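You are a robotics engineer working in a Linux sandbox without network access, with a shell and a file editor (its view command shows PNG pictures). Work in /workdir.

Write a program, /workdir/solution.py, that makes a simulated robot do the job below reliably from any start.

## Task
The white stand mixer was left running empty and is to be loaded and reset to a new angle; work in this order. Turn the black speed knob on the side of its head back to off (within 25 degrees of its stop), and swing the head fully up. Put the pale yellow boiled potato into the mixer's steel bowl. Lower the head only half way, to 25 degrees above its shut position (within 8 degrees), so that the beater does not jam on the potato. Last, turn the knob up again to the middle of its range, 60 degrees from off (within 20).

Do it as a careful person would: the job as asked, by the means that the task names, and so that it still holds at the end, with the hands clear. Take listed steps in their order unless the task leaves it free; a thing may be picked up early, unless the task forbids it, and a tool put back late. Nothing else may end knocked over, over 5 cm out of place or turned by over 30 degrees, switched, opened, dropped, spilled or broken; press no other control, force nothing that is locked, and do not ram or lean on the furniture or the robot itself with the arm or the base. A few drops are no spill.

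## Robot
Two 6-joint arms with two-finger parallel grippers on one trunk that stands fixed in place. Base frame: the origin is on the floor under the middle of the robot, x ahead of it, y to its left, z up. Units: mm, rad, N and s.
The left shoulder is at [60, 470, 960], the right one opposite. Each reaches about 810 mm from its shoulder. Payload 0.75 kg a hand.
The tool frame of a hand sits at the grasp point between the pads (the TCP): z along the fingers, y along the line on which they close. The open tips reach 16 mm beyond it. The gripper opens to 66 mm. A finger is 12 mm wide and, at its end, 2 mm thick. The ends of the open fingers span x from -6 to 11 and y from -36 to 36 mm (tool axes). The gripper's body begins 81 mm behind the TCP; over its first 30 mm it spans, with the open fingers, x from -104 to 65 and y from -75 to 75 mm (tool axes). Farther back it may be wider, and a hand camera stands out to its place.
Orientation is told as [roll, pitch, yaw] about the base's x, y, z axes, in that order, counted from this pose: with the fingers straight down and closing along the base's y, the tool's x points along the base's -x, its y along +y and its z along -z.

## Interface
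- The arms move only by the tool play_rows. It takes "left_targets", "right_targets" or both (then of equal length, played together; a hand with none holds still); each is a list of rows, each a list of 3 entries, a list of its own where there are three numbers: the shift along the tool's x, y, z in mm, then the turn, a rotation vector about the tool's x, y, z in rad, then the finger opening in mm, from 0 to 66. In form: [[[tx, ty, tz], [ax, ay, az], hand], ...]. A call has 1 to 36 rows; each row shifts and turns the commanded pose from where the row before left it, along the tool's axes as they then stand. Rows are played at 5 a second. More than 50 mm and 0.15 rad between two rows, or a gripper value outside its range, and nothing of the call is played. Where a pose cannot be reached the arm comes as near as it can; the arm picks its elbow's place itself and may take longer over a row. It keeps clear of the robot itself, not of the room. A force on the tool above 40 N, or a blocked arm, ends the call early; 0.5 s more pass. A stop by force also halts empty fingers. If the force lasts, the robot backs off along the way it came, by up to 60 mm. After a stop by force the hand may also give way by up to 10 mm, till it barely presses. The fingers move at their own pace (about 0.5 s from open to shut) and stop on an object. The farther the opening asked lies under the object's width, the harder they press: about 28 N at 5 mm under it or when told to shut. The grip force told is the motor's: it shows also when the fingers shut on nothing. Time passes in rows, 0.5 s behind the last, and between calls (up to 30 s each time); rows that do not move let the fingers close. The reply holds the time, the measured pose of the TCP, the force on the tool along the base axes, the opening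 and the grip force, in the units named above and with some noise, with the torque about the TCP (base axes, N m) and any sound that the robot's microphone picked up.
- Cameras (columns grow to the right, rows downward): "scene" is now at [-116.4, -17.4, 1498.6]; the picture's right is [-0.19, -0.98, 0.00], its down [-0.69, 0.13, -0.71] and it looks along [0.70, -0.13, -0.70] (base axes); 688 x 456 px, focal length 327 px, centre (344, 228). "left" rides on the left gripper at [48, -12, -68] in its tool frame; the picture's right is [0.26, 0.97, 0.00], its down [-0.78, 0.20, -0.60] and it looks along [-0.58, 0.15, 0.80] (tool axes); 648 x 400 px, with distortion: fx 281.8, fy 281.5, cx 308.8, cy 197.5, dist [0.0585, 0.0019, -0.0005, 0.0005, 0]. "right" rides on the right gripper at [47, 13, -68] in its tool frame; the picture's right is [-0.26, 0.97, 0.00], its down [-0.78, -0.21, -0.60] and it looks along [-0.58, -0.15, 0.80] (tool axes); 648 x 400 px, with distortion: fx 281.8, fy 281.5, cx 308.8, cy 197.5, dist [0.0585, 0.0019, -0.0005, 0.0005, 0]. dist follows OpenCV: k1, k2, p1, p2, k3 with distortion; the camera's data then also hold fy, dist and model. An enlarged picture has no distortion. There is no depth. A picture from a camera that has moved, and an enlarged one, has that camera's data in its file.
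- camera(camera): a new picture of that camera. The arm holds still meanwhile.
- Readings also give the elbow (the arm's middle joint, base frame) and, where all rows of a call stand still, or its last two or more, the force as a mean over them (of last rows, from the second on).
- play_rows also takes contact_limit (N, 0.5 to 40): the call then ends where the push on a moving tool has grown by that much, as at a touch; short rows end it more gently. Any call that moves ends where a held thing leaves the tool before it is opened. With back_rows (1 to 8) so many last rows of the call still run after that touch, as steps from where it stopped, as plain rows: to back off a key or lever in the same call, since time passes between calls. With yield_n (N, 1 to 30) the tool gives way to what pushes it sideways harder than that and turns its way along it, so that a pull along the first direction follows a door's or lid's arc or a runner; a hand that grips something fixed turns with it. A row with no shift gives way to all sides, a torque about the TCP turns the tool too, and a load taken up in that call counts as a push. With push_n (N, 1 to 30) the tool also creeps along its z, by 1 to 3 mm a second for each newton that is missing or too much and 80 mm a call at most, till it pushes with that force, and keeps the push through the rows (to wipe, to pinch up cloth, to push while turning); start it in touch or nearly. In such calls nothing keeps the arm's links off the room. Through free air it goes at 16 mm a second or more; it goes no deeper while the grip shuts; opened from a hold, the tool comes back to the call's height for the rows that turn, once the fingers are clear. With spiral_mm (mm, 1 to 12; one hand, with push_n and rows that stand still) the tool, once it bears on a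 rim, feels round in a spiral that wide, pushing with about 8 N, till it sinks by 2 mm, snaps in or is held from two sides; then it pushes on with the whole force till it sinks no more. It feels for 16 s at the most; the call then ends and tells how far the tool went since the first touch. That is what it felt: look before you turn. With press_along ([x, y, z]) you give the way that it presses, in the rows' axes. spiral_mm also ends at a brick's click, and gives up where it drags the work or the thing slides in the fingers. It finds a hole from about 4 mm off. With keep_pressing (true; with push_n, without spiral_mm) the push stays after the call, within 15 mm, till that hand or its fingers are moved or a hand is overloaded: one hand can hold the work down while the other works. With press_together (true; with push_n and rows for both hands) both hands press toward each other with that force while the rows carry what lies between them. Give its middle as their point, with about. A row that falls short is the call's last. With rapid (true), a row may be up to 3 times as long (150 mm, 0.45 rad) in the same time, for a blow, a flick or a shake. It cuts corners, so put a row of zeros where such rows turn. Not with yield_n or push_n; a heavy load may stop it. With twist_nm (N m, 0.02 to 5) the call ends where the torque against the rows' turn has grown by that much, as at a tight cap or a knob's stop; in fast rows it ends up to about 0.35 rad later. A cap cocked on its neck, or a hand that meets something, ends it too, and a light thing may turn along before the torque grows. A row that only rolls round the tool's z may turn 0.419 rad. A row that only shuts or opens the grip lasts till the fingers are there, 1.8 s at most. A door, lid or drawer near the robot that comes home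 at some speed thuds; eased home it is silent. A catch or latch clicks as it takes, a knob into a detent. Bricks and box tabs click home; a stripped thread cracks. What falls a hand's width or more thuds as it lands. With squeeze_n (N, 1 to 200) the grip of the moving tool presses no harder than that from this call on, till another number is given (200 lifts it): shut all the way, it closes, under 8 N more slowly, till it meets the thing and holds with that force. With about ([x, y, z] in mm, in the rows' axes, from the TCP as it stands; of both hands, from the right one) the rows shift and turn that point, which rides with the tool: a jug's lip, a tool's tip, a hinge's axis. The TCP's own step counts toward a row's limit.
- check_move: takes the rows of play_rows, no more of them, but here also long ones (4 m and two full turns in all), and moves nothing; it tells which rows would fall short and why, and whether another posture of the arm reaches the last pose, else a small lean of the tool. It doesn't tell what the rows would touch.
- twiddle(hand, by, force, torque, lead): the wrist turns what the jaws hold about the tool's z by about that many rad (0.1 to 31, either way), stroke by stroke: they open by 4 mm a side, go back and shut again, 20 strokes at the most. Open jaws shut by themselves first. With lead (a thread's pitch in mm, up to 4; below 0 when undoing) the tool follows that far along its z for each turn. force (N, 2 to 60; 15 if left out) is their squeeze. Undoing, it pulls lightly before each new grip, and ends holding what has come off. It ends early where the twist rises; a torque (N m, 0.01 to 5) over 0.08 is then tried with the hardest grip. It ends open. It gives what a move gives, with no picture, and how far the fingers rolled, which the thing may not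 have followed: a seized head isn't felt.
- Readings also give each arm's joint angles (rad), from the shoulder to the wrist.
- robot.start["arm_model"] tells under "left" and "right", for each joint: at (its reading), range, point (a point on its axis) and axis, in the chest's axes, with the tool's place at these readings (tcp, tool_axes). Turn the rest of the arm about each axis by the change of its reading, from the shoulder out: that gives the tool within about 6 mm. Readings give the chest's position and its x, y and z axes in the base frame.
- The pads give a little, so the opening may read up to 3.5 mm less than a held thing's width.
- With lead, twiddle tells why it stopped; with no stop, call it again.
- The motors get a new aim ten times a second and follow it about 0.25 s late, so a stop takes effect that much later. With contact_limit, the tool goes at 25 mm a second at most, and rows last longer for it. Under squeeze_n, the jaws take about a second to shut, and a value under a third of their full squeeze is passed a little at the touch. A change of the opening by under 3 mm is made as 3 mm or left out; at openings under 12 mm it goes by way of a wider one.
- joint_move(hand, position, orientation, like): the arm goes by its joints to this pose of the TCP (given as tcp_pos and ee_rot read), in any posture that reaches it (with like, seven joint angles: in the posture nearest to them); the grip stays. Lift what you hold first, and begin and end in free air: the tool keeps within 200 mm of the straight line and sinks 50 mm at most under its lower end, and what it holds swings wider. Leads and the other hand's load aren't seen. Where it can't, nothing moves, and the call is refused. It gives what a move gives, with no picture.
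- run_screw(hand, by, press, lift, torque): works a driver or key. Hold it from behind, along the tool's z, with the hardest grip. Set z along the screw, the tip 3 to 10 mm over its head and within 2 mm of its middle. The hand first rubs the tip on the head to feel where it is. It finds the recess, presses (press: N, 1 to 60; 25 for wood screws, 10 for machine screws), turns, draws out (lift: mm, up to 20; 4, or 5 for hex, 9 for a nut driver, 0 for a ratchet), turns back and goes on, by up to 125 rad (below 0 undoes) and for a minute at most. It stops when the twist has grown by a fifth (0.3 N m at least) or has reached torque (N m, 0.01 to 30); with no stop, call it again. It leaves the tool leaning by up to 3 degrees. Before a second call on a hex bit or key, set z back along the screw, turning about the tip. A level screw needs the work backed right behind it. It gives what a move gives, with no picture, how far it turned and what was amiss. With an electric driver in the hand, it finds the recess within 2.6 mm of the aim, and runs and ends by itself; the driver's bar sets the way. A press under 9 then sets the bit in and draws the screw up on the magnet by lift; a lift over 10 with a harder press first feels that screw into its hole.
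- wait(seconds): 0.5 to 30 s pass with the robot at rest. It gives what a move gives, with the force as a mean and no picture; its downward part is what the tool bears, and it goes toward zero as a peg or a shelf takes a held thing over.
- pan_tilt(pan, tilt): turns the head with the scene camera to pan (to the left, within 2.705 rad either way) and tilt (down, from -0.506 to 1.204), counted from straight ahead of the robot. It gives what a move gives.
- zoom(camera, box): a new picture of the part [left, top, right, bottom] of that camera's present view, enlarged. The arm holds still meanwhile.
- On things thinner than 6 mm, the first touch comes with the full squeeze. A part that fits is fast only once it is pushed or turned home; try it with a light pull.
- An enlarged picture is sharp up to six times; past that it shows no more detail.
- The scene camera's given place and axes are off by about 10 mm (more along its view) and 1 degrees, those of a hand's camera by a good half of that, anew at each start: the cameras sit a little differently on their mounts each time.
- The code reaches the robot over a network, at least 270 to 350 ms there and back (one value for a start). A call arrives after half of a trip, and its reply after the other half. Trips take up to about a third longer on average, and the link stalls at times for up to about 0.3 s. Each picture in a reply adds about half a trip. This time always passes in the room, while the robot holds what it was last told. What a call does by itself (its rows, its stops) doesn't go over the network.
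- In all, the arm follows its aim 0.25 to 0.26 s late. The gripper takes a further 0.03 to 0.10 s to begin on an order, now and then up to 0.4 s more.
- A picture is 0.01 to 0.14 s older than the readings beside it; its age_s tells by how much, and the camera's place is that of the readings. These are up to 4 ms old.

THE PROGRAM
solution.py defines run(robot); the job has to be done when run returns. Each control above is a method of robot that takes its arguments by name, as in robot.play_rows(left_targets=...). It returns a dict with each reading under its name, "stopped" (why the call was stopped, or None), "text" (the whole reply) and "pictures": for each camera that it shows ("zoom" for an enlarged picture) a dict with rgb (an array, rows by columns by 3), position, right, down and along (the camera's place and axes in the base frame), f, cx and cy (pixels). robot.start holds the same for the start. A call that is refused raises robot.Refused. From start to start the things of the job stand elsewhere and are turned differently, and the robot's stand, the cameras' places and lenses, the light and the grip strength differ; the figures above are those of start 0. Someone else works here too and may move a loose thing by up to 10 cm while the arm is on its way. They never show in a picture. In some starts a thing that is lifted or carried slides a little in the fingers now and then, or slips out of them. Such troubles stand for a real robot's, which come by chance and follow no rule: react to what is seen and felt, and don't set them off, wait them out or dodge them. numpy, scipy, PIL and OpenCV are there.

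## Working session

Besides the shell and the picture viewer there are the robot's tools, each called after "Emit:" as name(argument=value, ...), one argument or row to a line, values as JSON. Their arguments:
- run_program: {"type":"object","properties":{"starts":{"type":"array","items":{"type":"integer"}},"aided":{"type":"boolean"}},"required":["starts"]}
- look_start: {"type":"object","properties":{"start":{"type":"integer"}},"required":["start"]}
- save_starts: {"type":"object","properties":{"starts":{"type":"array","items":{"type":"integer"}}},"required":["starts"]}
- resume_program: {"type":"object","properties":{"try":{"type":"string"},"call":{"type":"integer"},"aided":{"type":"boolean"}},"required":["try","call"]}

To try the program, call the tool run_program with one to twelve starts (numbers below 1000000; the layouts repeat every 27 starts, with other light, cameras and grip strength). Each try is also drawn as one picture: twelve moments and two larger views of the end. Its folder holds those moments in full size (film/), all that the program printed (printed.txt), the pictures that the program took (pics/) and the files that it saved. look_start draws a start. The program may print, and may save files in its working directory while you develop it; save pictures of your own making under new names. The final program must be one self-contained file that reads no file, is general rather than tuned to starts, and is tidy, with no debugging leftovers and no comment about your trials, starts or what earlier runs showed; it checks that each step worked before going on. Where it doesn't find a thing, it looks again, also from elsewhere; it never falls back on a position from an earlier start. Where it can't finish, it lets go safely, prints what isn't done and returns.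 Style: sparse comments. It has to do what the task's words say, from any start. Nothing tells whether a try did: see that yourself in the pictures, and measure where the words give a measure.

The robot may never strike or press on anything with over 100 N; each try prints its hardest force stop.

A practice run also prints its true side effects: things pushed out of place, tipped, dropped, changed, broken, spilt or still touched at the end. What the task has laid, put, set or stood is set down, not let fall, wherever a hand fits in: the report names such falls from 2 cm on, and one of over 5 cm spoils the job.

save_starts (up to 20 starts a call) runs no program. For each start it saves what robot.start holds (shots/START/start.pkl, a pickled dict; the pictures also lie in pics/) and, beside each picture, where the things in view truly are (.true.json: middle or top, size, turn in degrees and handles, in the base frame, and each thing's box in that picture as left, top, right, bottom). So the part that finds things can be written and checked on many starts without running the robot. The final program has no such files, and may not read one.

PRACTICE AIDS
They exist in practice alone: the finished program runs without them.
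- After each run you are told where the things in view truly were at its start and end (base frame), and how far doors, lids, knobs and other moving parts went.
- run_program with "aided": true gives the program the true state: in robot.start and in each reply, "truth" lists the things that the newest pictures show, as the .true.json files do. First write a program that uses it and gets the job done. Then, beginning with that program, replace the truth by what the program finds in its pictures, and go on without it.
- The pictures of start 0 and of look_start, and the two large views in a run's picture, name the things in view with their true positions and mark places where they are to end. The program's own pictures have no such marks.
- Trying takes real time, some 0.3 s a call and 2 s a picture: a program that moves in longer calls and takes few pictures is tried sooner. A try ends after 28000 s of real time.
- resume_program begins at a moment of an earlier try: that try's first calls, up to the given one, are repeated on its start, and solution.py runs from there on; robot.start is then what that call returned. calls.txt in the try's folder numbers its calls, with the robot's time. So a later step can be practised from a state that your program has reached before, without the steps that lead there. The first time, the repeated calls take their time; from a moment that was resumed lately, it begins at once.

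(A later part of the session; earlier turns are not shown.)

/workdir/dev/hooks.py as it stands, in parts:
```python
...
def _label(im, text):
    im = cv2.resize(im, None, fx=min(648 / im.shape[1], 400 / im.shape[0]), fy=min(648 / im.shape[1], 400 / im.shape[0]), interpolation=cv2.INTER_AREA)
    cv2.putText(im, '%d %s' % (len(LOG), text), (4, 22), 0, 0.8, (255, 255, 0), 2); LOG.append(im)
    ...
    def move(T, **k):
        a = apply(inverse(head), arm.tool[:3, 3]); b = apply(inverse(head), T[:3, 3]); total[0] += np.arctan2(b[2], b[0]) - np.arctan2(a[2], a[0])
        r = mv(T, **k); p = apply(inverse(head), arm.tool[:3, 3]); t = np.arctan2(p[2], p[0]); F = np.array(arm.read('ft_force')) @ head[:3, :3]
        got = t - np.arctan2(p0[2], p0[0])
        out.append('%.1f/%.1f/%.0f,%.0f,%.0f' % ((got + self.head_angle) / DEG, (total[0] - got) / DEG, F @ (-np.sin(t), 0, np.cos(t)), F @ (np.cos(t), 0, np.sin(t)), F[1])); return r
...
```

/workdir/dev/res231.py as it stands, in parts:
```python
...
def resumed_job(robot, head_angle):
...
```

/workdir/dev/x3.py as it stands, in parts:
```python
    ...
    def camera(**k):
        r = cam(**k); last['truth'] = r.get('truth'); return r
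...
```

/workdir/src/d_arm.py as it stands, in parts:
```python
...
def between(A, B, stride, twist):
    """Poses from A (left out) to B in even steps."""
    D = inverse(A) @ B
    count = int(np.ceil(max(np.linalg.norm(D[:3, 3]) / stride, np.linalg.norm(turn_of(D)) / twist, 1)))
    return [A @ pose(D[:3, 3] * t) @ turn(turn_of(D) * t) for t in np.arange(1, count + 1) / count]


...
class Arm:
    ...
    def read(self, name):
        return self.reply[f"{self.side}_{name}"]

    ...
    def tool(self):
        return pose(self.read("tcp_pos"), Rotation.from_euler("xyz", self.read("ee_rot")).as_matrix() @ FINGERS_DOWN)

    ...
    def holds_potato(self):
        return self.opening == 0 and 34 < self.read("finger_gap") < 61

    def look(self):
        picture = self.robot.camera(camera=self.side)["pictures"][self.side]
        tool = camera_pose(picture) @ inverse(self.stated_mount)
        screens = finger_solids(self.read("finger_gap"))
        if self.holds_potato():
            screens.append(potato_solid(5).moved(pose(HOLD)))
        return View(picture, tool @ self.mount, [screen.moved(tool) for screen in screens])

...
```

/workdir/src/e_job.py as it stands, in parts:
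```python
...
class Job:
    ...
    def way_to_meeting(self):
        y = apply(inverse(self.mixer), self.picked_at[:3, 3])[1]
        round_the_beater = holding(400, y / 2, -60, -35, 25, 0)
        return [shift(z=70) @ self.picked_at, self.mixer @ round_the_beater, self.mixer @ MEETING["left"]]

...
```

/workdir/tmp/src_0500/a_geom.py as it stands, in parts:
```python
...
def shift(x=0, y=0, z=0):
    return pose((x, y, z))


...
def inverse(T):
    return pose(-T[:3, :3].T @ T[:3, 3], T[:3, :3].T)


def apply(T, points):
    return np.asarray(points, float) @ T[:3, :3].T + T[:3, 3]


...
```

```bash
cd /workdir; cat mk.sh; cat dev/dbg.py dev/hooks.py dev/mkres.py; cat dev/x11.py; cat src/d_arm.py
```

```text
#!/bin/bash
cd /workdir; cat src/*.py dev/dbg.py dev/hooks.py "$@" > solution.py; python3 -m py_compile solution.py && echo built
np.set_printoptions(precision=2, suppress=True, linewidth=200)
def overlay(view, T, edges, gamma=0.8):
    im = (255 * (view.rgb / 255.) ** gamma).astype(np.uint8).copy()
    for u in view.trace(T, edges)[1]: cv2.circle(im, (int(round(u[0])), int(round(u[1]))), 1, (0, 255, 0), -1)
    return im
def tile(ims, cols, name, sc=1):
    ims = [cv2.resize(i, None, fx=sc, fy=sc, interpolation=cv2.INTER_AREA) for i in ims]
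    h = max(i.shape[0] for i in ims); w = max(i.shape[1] for i in ims)
    M = np.zeros((h * -(-len(ims) // cols), w * cols, 3), np.uint8)
    for k, i in enumerate(ims): M[k // cols * h:][:i.shape[0], k % cols * w:][:, :i.shape[1]] = i
    cv2.imwrite(name, M[..., ::-1])
def true_mixer(things):
    h = [t for t in things if t['name'] == 'stand mixer head'][0]
    return aim(h['pivot'], Z, np.cross(Z, h['axis']))
def diff(A, B):
    D = inverse(A) @ B
    return np.r_[D[:3, 3], turn_of(D) / DEG]
LOG = []
def st(tag, A):
    r = A.reply; h = A.side
    print(tag, 't', r['time'], 'F', r[h + '_ft_force'], 'T', r[h + '_wrist_torque'], 'gap', r[h + '_finger_gap'], r[h + '_finger_force'], 'q', np.round(A.joints, 2), 'stop', r['stopped'], [l for l in r['text'].split('\n') if 'sound' in l or 'hear' in l])
def see(A, solids, T, about, doubt, tag):
    v, tool = A.look()
    T2, sup = measure(v, tool, A.opening, solids, T, about, doubt)
    print(tag, 'support %.2f' % sup, 'moved', apply(inverse(T) @ T2, about) - about, diff(T, T2)[3:], 'tool in model', apply(inverse(T2), tool[:3, 3]))
    LOG.append(overlay(v, T2, outline_for(v, solids, 3, [f.moved(tool) for f in finger_solids(A.opening)])(T2)))
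    return T2

def beater_solids(spin):
    half = np.array([(0, 0, -62), (43, 0, -69), (50, 0, -78), (50, 0, -126), (45.5, 0, -138), (16, 0, -163), (0, 0, -167)])
    place = shift(206) @ turn(spin * Z)
    return (tubes("beater", 0, apply(place, np.vstack([half, half[-2::-1] * (-1, 1, 1)])), 4)
            + tubes("beater", 0, apply(place, half[[0, -1]]), 3.7))


np.set_printoptions(precision=1, suppress=True, linewidth=200)
import pickle, traceback
REC = []
def _wrap(name, after):
    f = globals()[name]
    def g(*a, **k):
        r = f(*a, **k); after(r, *a, **k); return r
    globals()[name] = g
def _label(im, text):
    im = cv2.resize(im, None, fx=min(648 / im.shape[1], 400 / im.shape[0]), fy=min(648 / im.shape[1], 400 / im.shape[0]), interpolation=cv2.INTER_AREA)
    cv2.putText(im, '%d %s' % (len(LOG), text), (4, 22), 0, 0.8, (255, 255, 0), 2); LOG.append(im)
def _slim(view): return {k: v for k, v in view.__dict__.items() if k not in ('image', 'screens')}, [s.points for s in view.screens]
def _locate(r, view, solids, expected, about, doubt):
    print(' #%d locate sup %.2f' % (len(LOG), r[1]), apply(inverse(expected) @ r[0], about) - about, diff(expected, r[0])[3:])
    REC.append(('locate', _slim(view), solids is HEAD, expected, about, doubt, r))
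    _label(overlay(view, r[0], outline_for(view, solids, 3)(r[0])), 'locate')
def _track(r, view, solids, expected, about):
    r, sup = r; REC.append(('track', _slim(view), expected, about, r, sup))
    print(' #%d track %.2f' % (len(LOG), sup), apply(inverse(r), about) - apply(inverse(expected), about), diff(expected, r)[3:])
    _label(overlay(view, r, outline_for(view, solids, 3)(r)), 'track')
def _head(r, view, mixer):
    print(' #%d head sup %.2f angle %.1f' % (len(LOG), r[1], np.arcsin(r[0][2, 0]) / DEG), diff(mixer, upright(r[0])))
    _label(overlay(view, r[0], outline_for(view, HEAD, 4)(r[0])), 'head')
def _potato(r, view, near, within, doubt, least=0.6):
    im = view.rgb.copy()
    for rim in yellow_blobs(view):
        for u in rim.astype(int): cv2.circle(im, tuple(u.tolist()), 1, (255, 0, 0), -1)
    REC.append(('potato', _slim(view), near, within, doubt, least, r))
    if r is not None:
        s = Solid('p', 0, *(ring(z * Z, Z, np.sqrt(1 - z * z), 24) * POTATO_RADII for z in np.sin(np.linspace(-1.5, 1.5, 15))))
        for u in view.trace(r, outline([s], apply(inverse(r), view.eye), 4))[1]: cv2.circle(im, tuple(np.round(u).astype(int).tolist()), 1, (0, 0, 255), -1)
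    print(' #%d potato' % len(LOG), None if r is None else (r[:3, 3], r[:3, 3] - near, round(turn_of(r)[2] / DEG)))
    _label(im, 'potato')
_wrap('yellow_in_bowl', lambda r, view, mixer: (print(' yellow in bowl %.3f' % r), _label(view.rgb.copy(), 'bowl %.2f' % r)))
_wrap('locate', _locate); _wrap('track', _track); _wrap('fit_head', _head); _wrap('find_potato', _potato)
_wrap('fin_angle', lambda r, view, head: (print(' fin', round(r / DEG)), REC.append(('fin', _slim(view), head, r))))
_wrap('search_mixer', lambda r, view: print(' search %.2f' % r[1], r[0][:3, 3]))
def _method(cls, name, after):
    f = getattr(cls, name)
    def g(self, *a, **k):
        r = f(self, *a, **k); after(self, r, *a, **k); return r
    setattr(cls, name, g)
PEAK = [0]
def _play(self, r, rows, **k):
    F = np.array(self.read('ft_force')); PEAK[0] = max(PEAK[0], np.linalg.norm(F))
    heard = [l for l in self.reply['text'].split('\n') if 'heard' in l]
    if not r or heard: print('  !!' if not r else '  ..', self.side, 't', self.reply['time'], self.reply['stopped'], heard, 'F', F, 'q', np.round(self.joints, 2).tolist(), '' if r else self.reply['text'][:250].replace('\n', '|'))
_method(Arm, 'play', _play)
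_method(Arm, 'grip', lambda self, r, o, **k: o == 0 and print(' grip', self.side, r, self.read('finger_force'), 't', self.reply['time']))
def _peak(name):
    def after(self, r, *a, **k):
        print('==', name, 't', max(self.right.reply['time'], self.left.reply['time']), 'peak F %.0f' % PEAK[0], '' if r is None else r, 'gaps', self.left.read('finger_gap'), self.right.read('finger_gap')); PEAK[0] = 0
    return after
for _n in ('set_knob', 'swing', 'pick_potato', 'choose_grasp', 'hand_over', 'put_in_bowl', 'potato_in_bowl'): _method(Job, _n, _peak(_n))
_run = run
def run(robot):
    try: (MAIN if 'MAIN' in globals() else _run)(robot)
    except Exception: print(traceback.format_exc())
    if LOG: tile(LOG, 6, 'log.jpg', 0.5)
    for i, im in enumerate(LOG): cv2.imwrite('l%02d.jpg' % i, im[..., ::-1])
    pickle.dump(REC, open('rec.pkl', 'wb'))
_swing = Job.swing
def _sw(self, arm, handle, goal, within):
    head = self.mixer @ lifted(self.head_angle); head = pose(handle - apply(head, HANDLE)) @ head
    mv = arm.move; p0 = apply(inverse(head), arm.tool[:3, 3]); out = []; total = [0]
    def move(T, **k):
        a = apply(inverse(head), arm.tool[:3, 3]); b = apply(inverse(head), T[:3, 3]); total[0] += np.arctan2(b[2], b[0]) - np.arctan2(a[2], a[0])
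        r = mv(T, **k); p = apply(inverse(head), arm.tool[:3, 3]); t = np.arctan2(p[2], p[0]); F = np.array(arm.read('ft_force')) @ head[:3, :3]
        got = t - np.arctan2(p0[2], p0[0])
        out.append('%.1f/%.1f/%.0f,%.0f,%.0f' % ((got + self.head_angle) / DEG, (total[0] - got) / DEG, F @ (-np.sin(t), 0, np.cos(t)), F @ (np.cos(t), 0, np.sin(t)), F[1])); return r
    arm.move = move
    try: _swing(self, arm, handle, goal, within)
    finally: del arm.move; print(' swing', arm.side, ' '.join(out))
Job.swing = _sw
_run2 = run
def run(robot):
    import io, contextlib
    buf = io.StringIO()
    with contextlib.redirect_stdout(buf): _run2(robot)
    open('full.txt', 'w').write(buf.getvalue())
    print('\n'.join(l[:130] for l in buf.getvalue().split('\n') if l and (l[0] not in ' =' or l.startswith('  !!') or l.startswith('  File') or 'thud' in l)))
_wrap('fit_mount', lambda r, view: print(' mount', r[:3, 3] - view.eye))
"""usage: mkres.py START x y z yawdeg > extra ; embeds the start's data for a resumed try"""
import sys, pickle, glob, json
import numpy as np
exec(''.join(open(f).read() for f in sorted(glob.glob('/workdir/src/*.py'))))
n = sys.argv[1]
S = pickle.load(open(f'/workdir/shots/{n}/start.pkl', 'rb'))
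class R: start = S
job = Job(R)
view = View(S['pictures']['scene']); found, sup = search_mixer(view)
data = {k: v for k, v in S.items() if k not in ('pictures', 'text', 'truth')}
print('START =', repr(json.loads(json.dumps(data, default=lambda a: np.asarray(a).tolist()))))
print('MOUNTS =', {a.side: (a.stated_mount.tolist(), a.mount.tolist()) for a in (job.left, job.right)})
print('MIXER =', upright(found).tolist())
print('''
def resumed_job(robot, head_angle):
    global fit_mount
    now = dict(robot.start)
    pic = dict(rgb=np.zeros((8, 8, 3), np.uint8), position=[0, 0, 0], along=[0, 0, 1], right=[1, 0, 0], f=1, cx=1, cy=1)
    class Fake:
        start = dict(START, pictures=dict(left=pic, right=pic))
        def __getattr__(self, k): return getattr(robot, k)
    fit_mount = lambda view: np.eye(4)
    job = Job(Fake())
    job.left.reply.update(robot.wait(seconds=0.5))
    for a in (job.left, job.right): a.stated_mount, a.mount = map(np.array, MOUNTS[a.side])
    job.mixer = np.array(MIXER); job.measure_head()
    job.right.rest, job.right.rest_joints = job.mixer @ BESIDE_KNOB, WRIST_BENT_UP["right"]
    return job
''')
def MAIN(robot):
    job = resumed_job(robot, 0); job.camera_lean = -0.8 * DEG; job.measure_head()
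    print('Result', attempt(robot, 'raise', job.raise_head, 3), job.head_angle / DEG)
# ---------------------------------------------------------------- arms

def between(A, B, stride, twist):
    """Poses from A (left out) to B in even steps."""
    D = inverse(A) @ B
    count = int(np.ceil(max(np.linalg.norm(D[:3, 3]) / stride, np.linalg.norm(turn_of(D)) / twist, 1)))
    return [A @ pose(D[:3, 3] * t) @ turn(turn_of(D) * t) for t in np.arange(1, count + 1) / count]


def gap_between(A, B):
    D = inverse(A) @ B
    return np.linalg.norm(D[:3, 3]), np.linalg.norm(turn_of(D))


def twist_between(A, B):
    return np.r_[B[:3, 3] - A[:3, 3], 200 * turn_of(B @ inverse(A))]


class Arm:
    """One arm. Its poses are those that its motors report, which lie a little off the true ones."""

    def __init__(self, robot, side, reply):
        self.robot, self.side, self.reply = robot, side, reply
        self.opening = OPEN
        self.rest, self.rest_joints = self.tool, self.joints
        self.model = robot.start["arm_model"][side]
        self.chest = np.array(robot.start["chest position"])
        self.shoulder = self.chest + self.model["point"][1]
        self.driven = np.ptp(self.model["range"], axis=1) > 0
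        self.lead = np.zeros(7)
        self.offset = np.eye(4)  # from where the head camera puts a thing to where this arm finds it
        picture = robot.start["pictures"][side]
        self.stated_mount = inverse(self.tool) @ camera_pose(picture)
        self.mount = fit_mount(View(picture, self.stated_mount))

    def read(self, name):
        return self.reply[f"{self.side}_{name}"]

    @property
    def tool(self):
        return pose(self.read("tcp_pos"), Rotation.from_euler("xyz", self.read("ee_rot")).as_matrix() @ FINGERS_DOWN)

    @property
    def joints(self):
        return np.array(self.read("joint angles"))

    def forward(self, joints):
        """The tool's pose and its Jacobian."""
        T, axes, points = pose(self.chest), [], []
        for angle, at, point, axis in zip(joints, self.model["at"], self.model["point"], self.model["axis"]):
            axes.append(T[:3, :3] @ axis)
            points.append(apply(T, point))
            T = T @ nudge(np.eye(4), np.r_[0, 0, 0, np.multiply(axis, angle - at)], np.array(point))
        T = T @ aim(self.model["tcp"], self.model["tool_axes"][2], np.array(self.model["tool_axes"][0]))
        return T, np.vstack([np.cross(axes, T[:3, 3] - points).T, 200 * np.transpose(axes)])

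    def solve(self, target, joints):
        """Joint angles near the given ones for a pose, and the room (rad) that they leave; below 0 if out of reach."""
        low, high = np.transpose(self.model["range"])
        for _ in range(40):
            T, J = self.forward(joints)
            error = twist_between(T, target)
            if np.linalg.norm(error) < 0.5:
                room = np.minimum(joints - low, high - joints)[self.driven].min()
                return joints, min(room, abs(joints[5]), joints[3] - 0.32)
            step = J.T @ np.linalg.solve(J @ J.T + 30 * np.eye(6), error)
            joints = np.clip(joints + step * min(1, 0.4 / np.abs(step).max()), low, high)
        return joints, -1.0

    def foresee(self, seen, level, station):
        """Where a thing seen from here will seem to lie once the hand is at a station in its frame.

        How far it seems turned from its true, level pose tells how far the wrist's readings are off."""
        axes = self.forward(self.joints)[1][3:, 4:] / 200
        errors = np.linalg.solve(axes.T @ axes + 0.1 * np.eye(3), axes.T @ turn_of(level @ inverse(seen)))
        here, there = (self.forward(joints + np.r_[0, 0, 0, 0, errors])[0] @ inverse(self.forward(joints)[0])
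                       for joints in (self.joints, self.solve(seen @ station, self.joints)[0]))
        return inverse(there) @ here @ seen

    def bearing_from(self, place):
        return np.arctan2(*(self.shoulder - place)[1::-1]) / DEG

    def reaches(self, target):
        return self.solve(target, self.joints)[1] >= 0

    def room_along(self, poses):
        least, joints = np.inf, self.joints
        for T in poses[:1] + [T for A, B in zip(poses, poses[1:]) for T in between(A, B, 50, 0.2)]:
            joints, room = self.solve(T, joints)
            least = min(least, room)
            if least < 0:
                break
        return least

    def play(self, rows, **options):
        for i in range(0, len(rows), 36):
            self.reply.update(self.robot.play_rows(**{f"{self.side}_targets": rows[i:i + 36]}, **options))
            if self.reply["stopped"] or "out of reach" in self.reply["text"]:
                return False
        return True

    def still(self, count):
        return [[[0, 0, 0], [0, 0, 0], self.opening]] * count

    def friction(self, joints):
        """How far each joint's command has to lead it, to move it down and to move it up."""
        wrist = apply(self.forward(joints)[0], -200 * Z)
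        arm = np.hypot(*(wrist - self.shoulder)[:2])
        return (np.array([-0.002, -0.003 - 9e-5 * arm, 0, -0.015, 0, -0.004, 0]),
                np.array([0.002, -0.004, 0, 0.003, 0, 0.004, 0]))

    def joint_step(self, joints, start, end):
        J = self.forward(joints)[1] * self.driven
        return J.T @ np.linalg.solve(J @ J.T + 30 * np.eye(6), twist_between(start, end))

    def command(self, T, joints, lead):
        return nudge(T, self.forward(joints)[1] @ lead / [1, 1, 1, 200, 200, 200], T[:3, 3])

    def move(self, *targets, stride=25, twist=0.12, **options):
        """Go through poses in straight lines, leading each joint by its friction; False if cut short."""
        last, joints, lead, owed = self.tool, self.joints, self.lead, np.zeros(7)
        commands = [self.command(last, joints, lead)]
        for target in targets:
            for T in between(last, target, stride, twist):
                step = self.joint_step(joints, last, T)
                owed += step
                moves = np.abs(owed) > 0.0015
                low, high = self.friction(joints)
                lead, before = np.where(moves, np.where(owed > 0, high, low), lead), lead
                if np.abs(lead - before).max() > 0.012:
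                    commands.append(self.command(last, joints, lead))
                last, joints, owed = T, joints + step, owed * ~moves
                commands.append(self.command(last, joints, lead))
        commands[1:] = [T for A, B in zip(commands, commands[1:]) for T in between(A, B, 45, 0.14)]
        steps = [inverse(A) @ B for A, B in zip(commands, commands[1:])]
        rows = [[D[:3, 3].tolist(), turn_of(D).tolist(), self.opening] for D in steps]
        done = self.play(rows + self.still(1), **options)
        lead = lead + self.joint_step(self.joints, self.tool, last) if done else 0 * lead
        self.lead = np.clip(lead, *self.friction(self.joints))
        return done

    def reach(self, target, within=2.5, stride=12, twist=0.12):
        """Move, and make up for what is left by sag and friction."""
        for _ in range(3):
            held = self.holds_potato()
            blocked = not self.move(target, stride=stride, twist=twist) and held == self.holds_potato()
            distance, angle = gap_between(self.tool, target)
            if blocked or distance < within and angle < 2 * DEG:
                break
        if distance > within + 6 or angle > 6 * DEG:
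            raise Trouble(f"the {self.side} hand stopped {distance:.0f} mm short")

    def jump(self, target, like):
        like = self.solve(target, np.array(like, float))[0]
        with warnings.catch_warnings():
            warnings.simplefilter("ignore")
            angles = Rotation.from_matrix(target[:3, :3] @ FINGERS_DOWN).as_euler("xyz")
        self.reply.update(self.robot.joint_move(hand=self.side, position=target[:3, 3].tolist(),
                                                orientation=angles.tolist(), like=like.tolist()))
        self.lead = np.clip(self.joint_step(self.joints, self.tool, target), *self.friction(self.joints))

    def travel(self, target, like):
        """Go through free air, by the joints where the wrist has to bend over to the side that it has in like."""
        for height in (0, 0, 30, 60):
            if self.joints[5] * like[5] < 0:
                with contextlib.suppress(self.robot.Refused):
                    self.jump(shift(z=height) @ target, like)
        if self.joints[5] * like[5] < 0:
            raise Trouble(f"the {self.side} wrist finds no way round")
        self.move(target, stride=35)

    def grip(self, opening, rows=4, **options):
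        self.opening = float(opening)
        self.play(self.still(rows), **options)
        return self.read("finger_gap")

    def holds_potato(self):
        return self.opening == 0 and 34 < self.read("finger_gap") < 61

    def look(self):
        picture = self.robot.camera(camera=self.side)["pictures"][self.side]
        tool = camera_pose(picture) @ inverse(self.stated_mount)
        screens = finger_solids(self.read("finger_gap"))
        if self.holds_potato():
            screens.append(potato_solid(5).moved(pose(HOLD)))
        return View(picture, tool @ self.mount, [screen.moved(tool) for screen in screens])

    def withdraw(self, distance, *via):
        """Back off along the fingers, then go to the place of rest."""
        if gap_between(self.tool, self.rest)[0] > 30:
            self.move(self.tool @ shift(z=-distance), stride=15)
            for target in via:
                self.move(target, stride=35)
            self.travel(self.rest, self.rest_joints)
```

```bash
cd /workdir; ls runs/056_start251 runs/056_start251/pics runs/056_start251/film; cat src/c_wpotato.py; sed -n 1,72p src/b_model.py
```

```text
runs/056_start251:
calls.txt
film
film.png
pics
printed.txt
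solution.py

runs/056_start251/film:
00_0s.png
01_42s.png
02_96s.png
03_135s.png
04_164s.png
05_193s.png
06_222s.png
07_240s.png
08_263s.png
09_269s.png
10_293s.png
11_316s.png

runs/056_start251/pics:
000_left.json
000_left.png
000_right.json
000_right.png
000_scene.json
000_scene.png
001_scene.json
001_scene.png
002_scene.json
002_scene.png
003_zoom.json
003_zoom.png
008_right.json
008_right.png
011_right.json
011_right.png
019_right.json
019_right.png
027_right.json
027_right.png
030_right.json
030_right.png
060_scene.json
060_scene.png
061_zoom.json
061_zoom.png
062_scene.json
062_scene.png
064_left.json
064_left.png
067_left.json
067_left.png
072_left.json
072_left.png
083_scene.json
083_scene.png
084_zoom.json
084_zoom.png
085_scene.json
085_scene.png
087_scene.json
087_scene.png
089_scene.json
089_scene.png
091_scene.json
091_scene.png
093_scene.json
093_scene.png
095_left.json
095_left.png
097_left.json
097_left.png
102_scene.json
102_scene.png
103_zoom.json
103_zoom.png
104_scene.json
104_scene.png
106_scene.json
106_scene.png
108_scene.json
108_scene.png
110_scene.json
110_scene.png
112_scene.json
112_scene.png
114_left.json
114_left.png
116_left.json
116_left.png
121_scene.json
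121_scene.png
122_zoom.json
122_zoom.png
123_scene.json
123_scene.png
125_scene.json
125_scene.png
127_scene.json
127_scene.png
129_scene.json
129_scene.png
131_scene.json
131_scene.png
133_left.json
133_left.png
135_left.json
135_left.png
140_scene.json
140_scene.png
141_zoom.json
141_zoom.png
142_scene.json
142_scene.png
144_scene.json
144_scene.png
146_scene.json
146_scene.png
148_scene.json
148_scene.png
150_scene.json
150_scene.png
152_left.json
152_left.png
154_left.json
154_left.png
159_scene.json
159_scene.png
160_zoom.json
160_zoom.png
161_scene.json
161_scene.png
163_scene.json
163_scene.png
165_scene.json
165_scene.png
167_scene.json
167_scene.png
169_scene.json
169_scene.png
171_left.json
171_left.png
173_left.json
173_left.png
178_scene.json
178_scene.png
179_zoom.json
179_zoom.png
180_scene.json
180_scene.png
182_scene.json
182_scene.png
184_scene.json
184_scene.png
186_scene.json
186_scene.png
188_scene.json
188_scene.png
190_left.json
190_left.png
192_left.json
192_left.png
196_scene.json
196_scene.png
197_zoom.json
197_zoom.png
198_scene.json
198_scene.png
200_scene.json
200_scene.png
202_scene.json
202_scene.png
204_scene.json
204_scene.png
206_scene.json
206_scene.png
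208_left.json
208_left.png
210_left.json
210_left.png
def yellow_mask(view):
    red, green, blue = np.moveaxis(np.log(view.image ** 2 + 0.015), 2, 0)
    warm, yellow = red - green, 2 * green - red - blue
    yellow = yellow - np.median(yellow[np.abs(red - blue) < 0.6])
    mask = (yellow > 0.15) & (warm > -0.12) & (warm < 0.3) & (green > np.log(0.13))
    return cv2.morphologyEx(mask.astype(np.uint8), cv2.MORPH_OPEN, np.ones((5, 5), np.uint8))


def yellow_blobs(view):
    """The bulging parts of the outlines (pixels) of pale yellow patches, without and with the glare on them."""
    yellow = yellow_mask(view)
    labels = cv2.connectedComponents(yellow | (view.image[..., 1] > 0.97))[1]
    for mask in (yellow, np.isin(labels, labels[yellow > 0]).astype(np.uint8)):
        for contour in cv2.findContours(mask, cv2.RETR_EXTERNAL, cv2.CHAIN_APPROX_NONE)[0]:
            hull, rim = cv2.convexHull(contour), contour[::1 + len(contour) // 200, 0].astype(float)
            depth = np.array([cv2.pointPolygonTest(hull, tuple(pixel), True) for pixel in rim])
            yield rim[(depth < 1.5 + len(contour) / 300) & view.shows(rim, 1)]


def fit_potato(view, rays, height, doubt):
    """The pose of a lying potato with this outline, and the share of its outline that is seen."""
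    axis = np.linalg.lstsq(rays, np.ones(len(rays)), rcond=None)[0]
    way, spread = unit(axis), np.arccos(min(1 / np.linalg.norm(axis), 0.99999))
    slack = 0.025 + 0.6 / view.focal[0] / spread

    def miss(x):
        squash = turn(x[3] * Z)[:3, :3] / POTATO_RADII
        return (np.linalg.norm(np.cross((x[:3] - view.eye) @ squash, unit(rays @ squash)), axis=1) - 1) / slack

    def cost(x):
        return np.r_[np.arctan(miss(x)) * np.sqrt(8 / len(rays)), (x[2] - height) / doubt]

    start = view.eye + way * POTATO_RADII.mean() / np.sin(spread)
    x = min((least_squares(cost, np.r_[start, yaw], x_scale=(5, 5, 5, 1), max_nfev=40) for yaw in (0, 1, 2)),
            key=lambda fit: fit.cost).x
    around = rays[np.abs(miss(x)) < 1.5] @ aim(view.eye, x[:3] - view.eye, side_of(way))[:3, :2]
    sectors = np.histogram(np.arctan2(*around.T), 20, (-np.pi, np.pi))[0]
    return pose(x[:3]) @ turn(x[3] * Z), float(np.mean(sectors > 0))


def find_potato(view, near, within, doubt, least=0.6):
    """The potato's pose if it lies within that far of a point and at about its height, else None."""
    found = []
    for rim in yellow_blobs(view):
        if len(rim) < 24:
            continue
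        rays = view.rays(rim)
        for screen in view.screens:
            rays = rays[~screen.crosses(view.eye + 0 * rays, 2000 * rays)]
        if len(rays) < 24 or np.linalg.norm(np.cross(near - view.eye, unit(rays.mean(0)))) > within + 20:
            continue
        T, share = fit_potato(view, rays, near[2], doubt)
        if share >= least and abs(T[2, 3] - near[2]) < 3 * doubt and np.linalg.norm(T[:3, 3] - near) < within:
            found.append((share, T))
    return max(found, key=lambda item: item[0], default=(0, None))[1]


def yellow_in_bowl(view, mixer):
    """The share of the bowl's opening in which the potato or its reflection shows."""
    opening = np.zeros(view.rgb.shape[:2], np.uint8)
    cv2.fillConvexPoly(opening, view.project(apply(mixer, ring(BOWL, Z, 88))).astype(np.int32), 1)
    return (yellow_mask(view) & opening).sum() / max(opening.sum(), 1)


def neighbours_of(view, potato):
    """Where strongly coloured things lie round the potato, as level offsets from it."""
    offsets = np.mgrid[-120:121:6, -120:121:6, 0:1].reshape(3, -1).T
    places = potato[:3, 3] + offsets
    pixels = view.project(places)
    colour = np.log(view.sample(pixels[None])[0] ** 2 + 0.03)
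    hue = colour - colour.mean(1, keepdims=True)
    coloured = np.linalg.norm(hue - np.median(hue, 0), axis=1) > 0.4
    hidden = potato_solid(5).moved(potato).crosses(view.eye + 0 * places, 2 * (places - view.eye))
    return offsets[coloured & ~hidden & view.shows(pixels)]


# ---------------------------------------------------------------- the things
# The mixer's frame has its origin on the hinge, x toward the nose, y toward the knob's side, z up.

KNOB = np.array([50.0, 0.0, 56.0])
FIN_TOP = 84.0
HANDLE = np.array([302.0, 0.0, 56.0])
BOWL = np.array([206.0, 0.0, -41.0])
TABLE_Z = -232.0
HEAD_UP, HEAD_HALF = 50 * DEG, 25 * DEG
KNOB_MIDDLE = 60 * DEG
POTATO_RADII = np.array([25.0, 28.5, 21.5])
POTATO_SQUEEZE = 5.0
HOLD = np.array([3.0, 0.0, 6.0])


def lifted(angle):
    return turn(-angle * Y)


def knob_frame(angle):
    """In the head's frame; z is the pointer."""
    return pose(KNOB) @ turn(-angle * Y)


def tubes(name, tone, line, radius):
    line = np.asarray(line, float)
    return [Solid(name, tone, ring(a, b - a, radius, 12), ring(b, b - a, radius, 12)) for a, b in zip(line, line[1:])]


def head_solids():
    shell = Solid("shell", 0, slab(0, 271, 60, 11, -1), slab(-30, 273, 61, 11, 36),
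                  slab(-33, 273, 61, 11, 81), slab(-29, 225, 57.5, 11, 116.5))
    bend = [(292 + 10 * np.sin(t), 24 + 10 * np.cos(t), 56) for t in np.linspace(0, np.pi / 2, 4)]
    half = np.array([(275, 34, 56)] + bend)
    handle = tubes("handle", -1, np.vstack([half, half[::-1] * (1, -1, 1)]), 5.3)
    dial = Solid("dial", 0, ring(KNOB + 61.8 * Y, Y, 34.3, 48), ring(KNOB + 62.3 * Y, Y, 34.3, 48))
    knob = Solid("knob", -1, ring(KNOB + 62.3 * Y, Y, 15.3), ring(KNOB + 75.5 * Y, Y, 14.4))
    hub = Solid("hub", -1, ring((206, 0, -1), Z, 44, 40), ring((206, 0, -25.4), Z, 44, 40))
    return [shell, dial, knob, hub] + handle


HEAD = head_solids()
VENTS = [Solid(f"vent{i}", -1, box((2.9 + 14.1 * i, 9.7 + 14.1 * i), (-40, 40), (116.6, 116.9))) for i in range(6)]
STAND = [Solid("rim", 0, ring(BOWL, Z, 99, 64), ring(BOWL - 0.5 * Z, Z, 99, 64)),
         Solid("bowl", 0, *(ring((206, 0, z), Z, r, 48) for r, z in
                            ((98.6, -41.6), (99, -70), (98, -100), (91.5, -130), (80, -158), (62, -177)))),
         Solid("column", 0, slab(-6, 89, 63, 10, -192), slab(-22, 77, 52, 10, -8))]
BASE = Solid("base", None, box((-30, 310), (-110, 110), (TABLE_Z, -192)))


def mixer_parts(head_angle):
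    return [solid.moved(lifted(head_angle)) for solid in HEAD + VENTS] + STAND


def potato_solid(margin):
    return Solid("potato", None, *(ring(z * Z, Z, np.sqrt(1 - z * z), 16) * (POTATO_RADII.max() + margin)
                                   for z in np.linspace(-0.98, 0.98, 9)))


def finger_solids(gap):
    return [Solid("finger", None, box((-3, 11), (s * (gap / 2 - 2), s * (gap / 2 + 3)), (18,)),
                  box((-22, 24), (s * (gap / 2 - 2), s * (gap / 2 + 34)), (-48, -80))) for s in (1, -1)]


def fingertip_outline():
    lines = np.array([[(-10.9, 35.5, -14), (-1.2, 33, 15.7)], [(-1.2, 33, 15.7), (9.3, 33, 15.7)],
                      [(9.3, 33, 15.7), (15.1, 46.4, -14)], [(10.8, 33.3, 8), (15.1, 35.4, -14)]])
    return np.array([np.r_[a + t * (b - a), unit(b - a), Z, 0] for side in (1, -1)
                     for (a, b), count in zip(lines * (1, side, 1), (24, 16, 24, 16))
                     for t in np.linspace(0.08, 0.92, count)])
```

```bash
cd /workdir; cat > solution.py <<'EOF'
def run(robot):
    print(robot.start["text"][:900])
    robot.camera(camera="scene")
    robot.camera(camera="left")
EOF
```

```text
(no output)
```

Emit:
resume_program(
  try="056_start251",
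  call=60,
)

```text
start 251: the program ran to its end; ended at 125 s after 2 calls; force stops 0; side effects: boiled1 on the floor; picture: runs/057_start251/film.png
truly, at the start (base frame, mm): stand mixer speed dial middle [539.0, -232.0, 1048.0], turned to 60.0 degrees (shut 0.0, open 120.0); stand mixer head middle [538.0, -128.0, 1046.0], turned to -0.0 degrees (shut 0.0, open 50.0); boiled potato middle [654.0, 217.0, 781.0], turned -76.0 degrees; mixer bowl middle [468.0, -84.0, 876.0], turned -135.0 degrees
truly, at the end (base frame, mm): stand mixer speed dial middle [582.0, -275.0, 1066.0], turned to 0.0 degrees (shut 0.0, open 120.0); stand mixer head middle [599.0, -188.0, 1122.0], turned to 50.0 degrees (shut 0.0, open 50.0); mixer bowl middle [468.0, -84.0, 876.0], turned -135.0 degrees; green lime middle [714.0, 78.0, 786.0], turned 135.0 degrees; stand mixer beater middle [478.0, -68.0, 1084.0], turned to 12125.9 degrees (shut 0.0, open 180.0); stand mixer middle [530.0, -120.0, 872.0], turned -135.0 degrees; table glass middle [827.0, 332.0, 807.0], turned 135.0 degrees; fried kibbeh middle [901.0, 154.0, 786.0], turned 135.0 degrees
truly, parts that move: stand mixer speed dial turns from 0 (shut) to 120 (open) degrees: 60 at the start, -0 to 60 on the way, 0 at the end; stand mixer head turns from 0 (shut) to 50 (open) degrees: -0 at the start, -0 to 50 on the way, 50 at the end; stand mixer beater turns from 0 (shut) to 180 (open) degrees: 7420.2 at the start, 7420.2 to 12125.9 on the way, 12125.9 at the end
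time: 124.0
left_tcp_pos: [497.9, 193.0, 916.5]
left_ee_rot: [0.003, -0.449, -1.209]
left_ft_force: [-2.8, 2.2, -1.0]
left_wrist_torque: [-0.17, -0.3, 0.16]
left_finger_gap: 18.7
left_finger_force: 0.0
left_joint angles: [0.45, 0.41, 0.0, 1.555, 0.394, 0.878, -0.967]
left_elbow: [217.0, 394.3, 1211.0]
right_tcp_pos: [447.8, -331.9, 1045.0]
right_ee_rot: [1.599, -1.058, -0.799]
right_ft_force: [0.6, 0.0, -1.3]
right_wrist_torque: [0.18, -0.14, 0.04]
right_finger_gap: 65.8
right_finger_force: 0.0
right_joint angles: [-0.019, -0.051, 0.0, 2.445, -0.958, -1.098, 1.101]
right_elbow: [104.0, -471.0, 1263.1]
left joints allow a turn about the tool's z of: [2.094, -4.014]
chest position: [0.1, -0.1, 960.0]
chest axes: [[1.0, 0.0, 0.0], [0.0, 1.0, 0.0], [0.0, 0.0, 1.0]]
head pan, tilt: [0.054, 0.688]
heard: thud
stopped in row 12 (left hand): the held thing left the tool; the commanded pose is no
```

Emit:
resume_program(
  try="056_start251",
  call=59,
)

```text
start 251: the program ran to its end; ended at 121 s after 2 calls; force stops 0; side effects: boiled1 is still touched; picture: runs/058_start251/film.png
truly, at the start (base frame, mm): stand mixer speed dial middle [539.0, -232.0, 1048.0], turned to 60.0 degrees (shut 0.0, open 120.0); stand mixer head middle [538.0, -128.0, 1046.0], turned to -0.0 degrees (shut 0.0, open 50.0); boiled potato middle [654.0, 217.0, 781.0], turned -76.0 degrees; mixer bowl middle [468.0, -84.0, 876.0], turned -135.0 degrees
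truly, at the end (base frame, mm): stand mixer speed dial middle [582.0, -275.0, 1066.0], turned to 0.0 degrees (shut 0.0, open 120.0); stand mixer head middle [599.0, -188.0, 1122.0], turned to 50.0 degrees (shut 0.0, open 50.0); boiled potato middle [655.0, 218.0, 852.0], turned -77.0 degrees; mixer bowl middle [468.0, -84.0, 876.0], turned -135.0 degrees; green lime middle [714.0, 78.0, 786.0], turned 135.0 degrees; table glass middle [827.0, 332.0, 807.0], turned 135.0 degrees; fried kibbeh middle [901.0, 154.0, 786.0], turned 135.0 degrees; stand mixer beater middle [478.0, -68.0, 1084.0], turned to 12125.9 degrees (shut 0.0, open 180.0); lunch plate middle [926.0, 130.0, 770.0], turned -127.0 degrees; stand mixer middle [530.0, -120.0, 872.0], turned -135.0 degrees; chicken croquette middle [948.0, 110.0, 804.0], turned 163.0 degrees
truly, parts that move: stand mixer speed dial turns from 0 (shut) to 120 (open) degrees: 60 at the start, -0 to 60 on the way, 0 at the end; stand mixer head turns from 0 (shut) to 50 (open) degrees: -0 at the start, -0 to 50 on the way, 50 at the end; stand mixer beater turns from 0 (shut) to 180 (open) degrees: 7420.2 at the start, 7420.2 to 12125.9 on the way, 12125.9 at the end
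time: 119.6
left_tcp_pos: [655.7, 227.3, 853.6]
left_ee_rot: [0.009, -0.52, -0.384]
left_ft_force: [0.8, 1.0, -9.2]
left_wrist_torque: [-0.1, -0.35, 0.02]
left_finger_gap: 49.9
left_finger_force: 6.2
left_joint angles: [0.391, 0.817, 0.0, 1.077, -0.019, 0.73, 0.019]
left_elbow: [300.0, 371.3, 1122.0]
right_tcp_pos: [447.8, -331.9, 1045.2]
right_ee_rot: [1.599, -1.058, -0.799]
right_ft_force: [-1.9, 0.6, 1.7]
right_wrist_torque: [-0.01, 0.06, -0.08]
right_finger_gap: 65.8
right_finger_force: 0.0
right_joint angles: [-0.019, -0.051, 0.0, 2.445, -0.958, -1.098, 1.101]
right_elbow: [104.0, -471.0, 1263.1]
left joints allow a turn about the tool's z of: [2.967, -2.967]
chest position: [0.1, -0.1, 960.0]
chest axes: [[1.0, 0.0, 0.0], [0.0, 1.0, 0.0], [0.0, 0.0, 1.0]]
head pan, tilt: [0.054, 0.688]
```

```bash
cd /workdir; cp tmp/final_v1.py solution.py; ls runs/057_start251/pics | tail -5; python3 - <<'EOF'
import cv2,glob,numpy as np
a=sorted(glob.glob('runs/057_start251/pics/*scene.png'))[-1]; b=sorted(glob.glob('runs/058_start251/pics/*scene.png'))[-1]
c=sorted(glob.glob('runs/057_start251/pics/*left.png'))[-1]; d=sorted(glob.glob('runs/058_start251/pics/*left.png'))[-1]
ims=[cv2.resize(cv2.imread(x),(688,456)) for x in (b,a,d,c)]
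cv2.imwrite('tmp/v.png',np.vstack([np.hstack(ims[:2]),np.hstack(ims[2:])]))
EOF
```

```text
082_scene.json
082_scene.png
083_left.json
083_left.png
```

View /workdir/tmp/v.png

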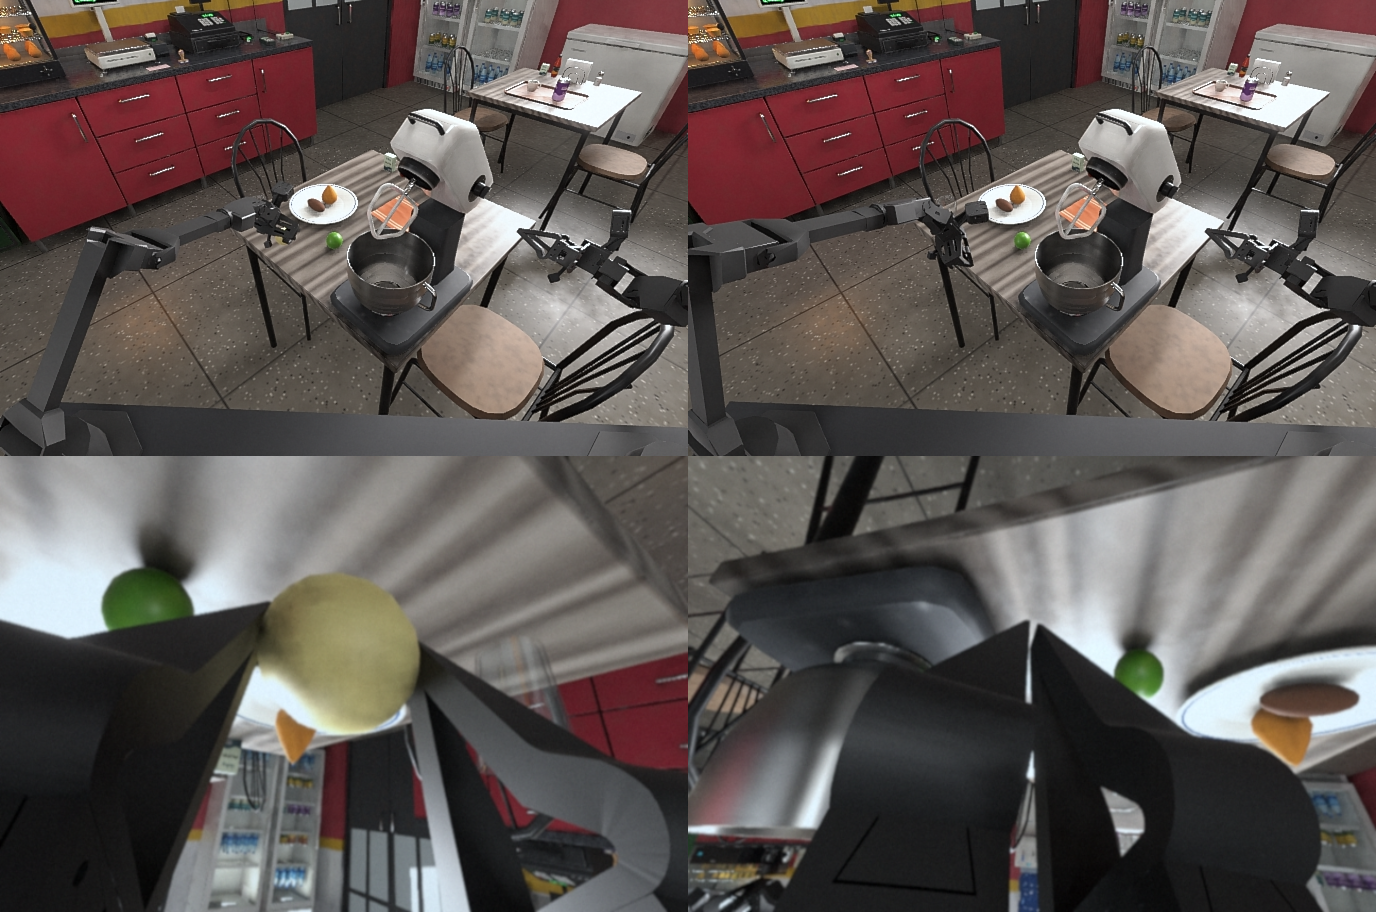

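Emit:
save_starts(
  starts=[251],
)

```text
shots/251: start.pkl, pics/000_scene.true.json, pics/000_right.true.json, pics/000_left.true.json
```

```bash
cd /workdir; grep -h "left the tool" runs/*/full.txt | sed -e 's/; the commanded.*F / F /' | cut -c1-150 | sort | uniq | head -80; grep -l "left the tool" runs/*/full.txt | wc -l; ls runs/*/full.txt | wc -l
```

```text
  !! left t 109.8 stopped in row 8 (left hand): the held thing left the tool F [-6.4  3.4 -0.8] q [0.39, 0.86, 0.0, 1.07, 0.03, 0.51, -0.04] time: 109
  !! left t 110.5 stopped in row 9 (left hand): the held thing left the tool F [ 5.7 -1.8  2.7] q [0.31, 0.73, 0.0, 1.24, 0.44, 0.77, -0.88] time: 110
  !! left t 114.2 stopped in row 8 (left hand): the held thing left the tool F [ 5.2 -2.4  0.8] q [0.37, 0.86, 0.0, 1.13, 0.43, 0.53, -0.64] time: 114
  !! left t 130.7 stopped in row 8 (left hand): the held thing left the tool F [-1.2  0.1  0.1] q [0.29, 0.83, 0.0, 1.22, 0.87, 0.39, -1.08] time: 130
  !! left t 133.3 stopped in row 8 (left hand): the held thing left the tool F [ 4.1 -1.6  1.9] q [0.39, 0.53, 0.0, 1.5, 0.58, 0.69, -1.08] time: 133.
  !! left t 135.7 stopped in row 8 (left hand): the held thing left the tool F [ 3.3 -0.8  0.3] q [0.33, 1.1, 0.0, 0.89, 0.0, 0.28, -0.01] time: 135.7
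  !! left t 145.5 stopped in row 10 (left hand): the held thing left the tool F [-16.4   9.7   0.1] q [0.48, 0.96, 0.0, 0.94, -0.61, 0.48, 0.78] time:
  !! left t 151.2 stopped in row 9 (left hand): the held thing left the tool F [ 9.9 -5.8  2.5] q [0.49, 0.62, 0.0, 1.4, -0.29, 0.62, 0.54] time: 151.
  !! right t 187.9 stopped in row 3 (right hand): the held thing left the tool F [3.4 2.8 1.2] q [0.67, 0.75, 0.0, 1.27, -2.56, -0.69, 1.5] time: 187.
8
179
```

```bash
cd /workdir; grep -l "left the tool" runs/*/full.txt; grep -h -B6 -A12 "right t 187.9" runs/*/full.txt | cut -c1-200; echo; grep -l "floor" runs/*/printed.txt | head; grep -c "slipped" runs/*/printed.txt | grep -v ":0" ; python3 dev/mkres.py 251 > dev/res251.py; tail -16 dev/res251.py | cut -c1-200 | head -3
```

```text
runs/032_start169/full.txt
runs/032_start171/full.txt
runs/032_start175/full.txt
runs/041_start194/full.txt
runs/044_start205/full.txt
runs/046_start221/full.txt
runs/047_start225/full.txt
runs/047_start228/full.txt
== hand_over t 150.9 peak F 14  gaps 65.9 42.6
 #14 locate sup 0.77 [ 3.1 -3.2  1.2] [-1.4  0.5  0.9]
 #15 track 0.75 [ 0.9 -1.2  0.4] [-0.  -0.1  0.1]
 #16 track 0.84 [-0.3 -0.3 -0.2] [-0.   0.1 -0.2]
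 #17 track 0.74 [-1.2  1.   0.6] [-0.1 -0.1  0.1]
 #18 track 0.88 [ 0.4  0.2 -0.1] [0.  0.2 0. ]
  !! right t 187.9 stopped in row 3 (right hand): the held thing left the tool; the commanded pose is now the measured one [] F [3.4 2.8 1.2] q [0.67, 0.75, 0.0, 1.27, -2.56, -0.69, 1.5] time: 187.9|l
== put_in_bowl t 220.9 peak F 23 True gaps 65.9 54.6
 yellow in bowl 0.409
== potato_in_bowl t 223.0 peak F 3 True gaps 65.9 65.9
 #20 locate sup 0.74 [-7.8  1.1 -8.1] [ 1.3  0.  -0.5]
 #21 locate sup 0.57 [ 1.2 -1.5  1.6] [ 0.2  0.  -0.3]
 grip right 10.7 23.7 t 241.1
== swing t 254.3 peak F 19  gaps 65.9 10.7
 swing right 44.1/-1.0/7,4,-16 36.3/-0.2/4,1,3 30.5/0.5/6,3,-0 27.5/1.1/6,3,-1 25.9/1.6/7,4,0 23.9/2.4/6,4,-4 23.9/2.5/6,3,-3
 #22 head sup 0.79 angle 22.9 [-3.3 -0.8 -2.1  0.   0.  -0.1]
 #23 locate sup 0.82 [1.8 0.6 0.3] [-0.2  1.  -0.7]
 #24 locate sup 0.79 [ 0.5 -0.3 -0.7] [ 0.1 -0.2  0.5]
 fin -3

runs/027_start155/printed.txt:1
runs/032_start169/printed.txt:1
runs/032_start171/printed.txt:1
runs/044_start205/printed.txt:2
runs/046_start221/printed.txt:1
runs/047_start225/printed.txt:1
runs/047_start228/printed.txt:1
runs/056_start251/printed.txt:1
runs/056_start258/printed.txt:1

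def resumed_job(robot, head_angle):
    global fit_mount
```

```bash
cd /workdir; cat > dev/x12.py <<'EOF'
def MAIN(robot):
    job = resumed_job(robot, 0); arm = job.left; arm.opening = 0.0
    job.picked_at = shift(z=-70) @ arm.tool
    a, b, c = job.way_to_meeting()
    path = between(a, b, 20, 0.08) + between(b, c, 20, 0.08)
    print('Mixer', job.mixer[:3, 3], len(path))
    for i in range(0, len(path), 2):
        ok = arm.move(*path[i:i + 2], stride=20, twist=0.08)
        v = arm.look(); _label(v.rgb.copy(), 'row %d' % (i + 2))
        print('Row', i + 2, ok, arm.tool[:3, 3], apply(inverse(job.mixer), arm.tool[:3, 3]), arm.read('finger_gap'), arm.read('finger_force'), arm.reply['time'])
        if not arm.holds_potato(): break
EOF
./mk.sh dev/res251.py dev/x12.py
```

```text
built
```

Emit:
resume_program(
  try="056_start251",
  call=59,
)

```text
start 251: the program ran to its end; ended at 130 s after 9 calls; force stops 0; side effects: boiled1 on the floor; picture: runs/060_start251/film.png
truly, at the start (base frame, mm): stand mixer speed dial middle [539.0, -232.0, 1048.0], turned to 60.0 degrees (shut 0.0, open 120.0); stand mixer head middle [538.0, -128.0, 1046.0], turned to -0.0 degrees (shut 0.0, open 50.0); boiled potato middle [654.0, 217.0, 781.0], turned -76.0 degrees; mixer bowl middle [468.0, -84.0, 876.0], turned -135.0 degrees
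truly, at the end (base frame, mm): stand mixer speed dial middle [582.0, -275.0, 1066.0], turned to 0.0 degrees (shut 0.0, open 120.0); stand mixer head middle [599.0, -188.0, 1122.0], turned to 50.0 degrees (shut 0.0, open 50.0); boiled potato middle [478.0, 511.0, 22.0], turned 110.0 degrees; mixer bowl middle [468.0, -84.0, 876.0], turned -135.0 degrees; green lime middle [714.0, 78.0, 786.0], turned 135.0 degrees; stand mixer beater middle [478.0, -68.0, 1084.0], turned to 12125.9 degrees (shut 0.0, open 180.0); stand mixer middle [530.0, -120.0, 872.0], turned -135.0 degrees; table glass middle [827.0, 332.0, 807.0], turned 135.0 degrees; fried kibbeh middle [901.0, 154.0, 786.0], turned 135.0 degrees; lunch plate middle [926.0, 130.0, 770.0], turned -127.0 degrees; chicken croquette middle [948.0, 110.0, 804.0], turned 163.0 degrees
truly, parts that move: stand mixer speed dial turns from 0 (shut) to 120 (open) degrees: 60 at the start, 0 to 60 on the way, 0 at the end; stand mixer head turns from 0 (shut) to 50 (open) degrees: -0 at the start, -0 to 50 on the way, 50 at the end; stand mixer beater turns from 0 (shut) to 180 (open) degrees: 12125.9 at the start, 12125.9 to 12125.9 on the way, 12125.9 at the end
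Mixer [ 634.5 -212.   984.1] 27
Row 2 True [631.8 218.5 901.4] [ 303.1 -305.7  -82.7] 49.9 6.3 124.2
Row 4 True [597.7 214.1 905.3] [ 324.4 -278.7  -78.8] 49.9 6.9 126.5
  !! left t 129.8 stopped in row 5 (left hand): the held thing left the tool; the commanded pose is now the measured one ['heard: 
Row 6 False [570.2 202.3 915.9] [ 335.8 -251.   -68.2] 31.2 0.1 129.8
```

```bash
cd /workdir; cp tmp/final_v1.py solution.py; cat runs/060_start251/full.txt | cut -c1-400; python3 - <<'EOF'
import cv2,glob,numpy as np
fs=sorted(glob.glob('runs/060_start251/l0*.jpg'))[1:]
d=sorted(glob.glob('runs/058_start251/pics/*left.png'))[-1]
ims=[cv2.resize(cv2.imread(x),(648,400)) for x in [d]+fs]
cv2.imwrite('tmp/v.png',np.vstack([np.hstack(ims[:2]),np.hstack(ims[2:4])]))
EOF
```

```text
 #0 head sup 0.81 angle 49.5 [-0.1 -0.1  0.   0.   0.  -0.2]
Mixer [ 634.5 -212.   984.1] 27
Row 2 True [631.8 218.5 901.4] [ 303.1 -305.7  -82.7] 49.9 6.3 124.2
Row 4 True [597.7 214.1 905.3] [ 324.4 -278.7  -78.8] 49.9 6.9 126.5
  !! left t 129.8 stopped in row 5 (left hand): the held thing left the tool; the commanded pose is now the measured one ['heard: thud, thud'] F [ 9.1 -3.3  2.9] q [0.42, 0.52, 0.0, 1.4, 0.27, 0.74, -0.6] time: 129.8|left_tcp_pos: [570.2, 202.3, 915.9]|left_ee_rot: [0.04, -0.525, -0.871]|left_ft_force: [9.1, -3.3, 2.9]|left_wrist_torque: [0.23, 0.28, -0.13]|left_finger_gap: 31.2|left_finger_force:
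Row 6 False [570.2 202.3 915.9] [ 335.8 -251.   -68.2] 31.2 0.1 129.8
```

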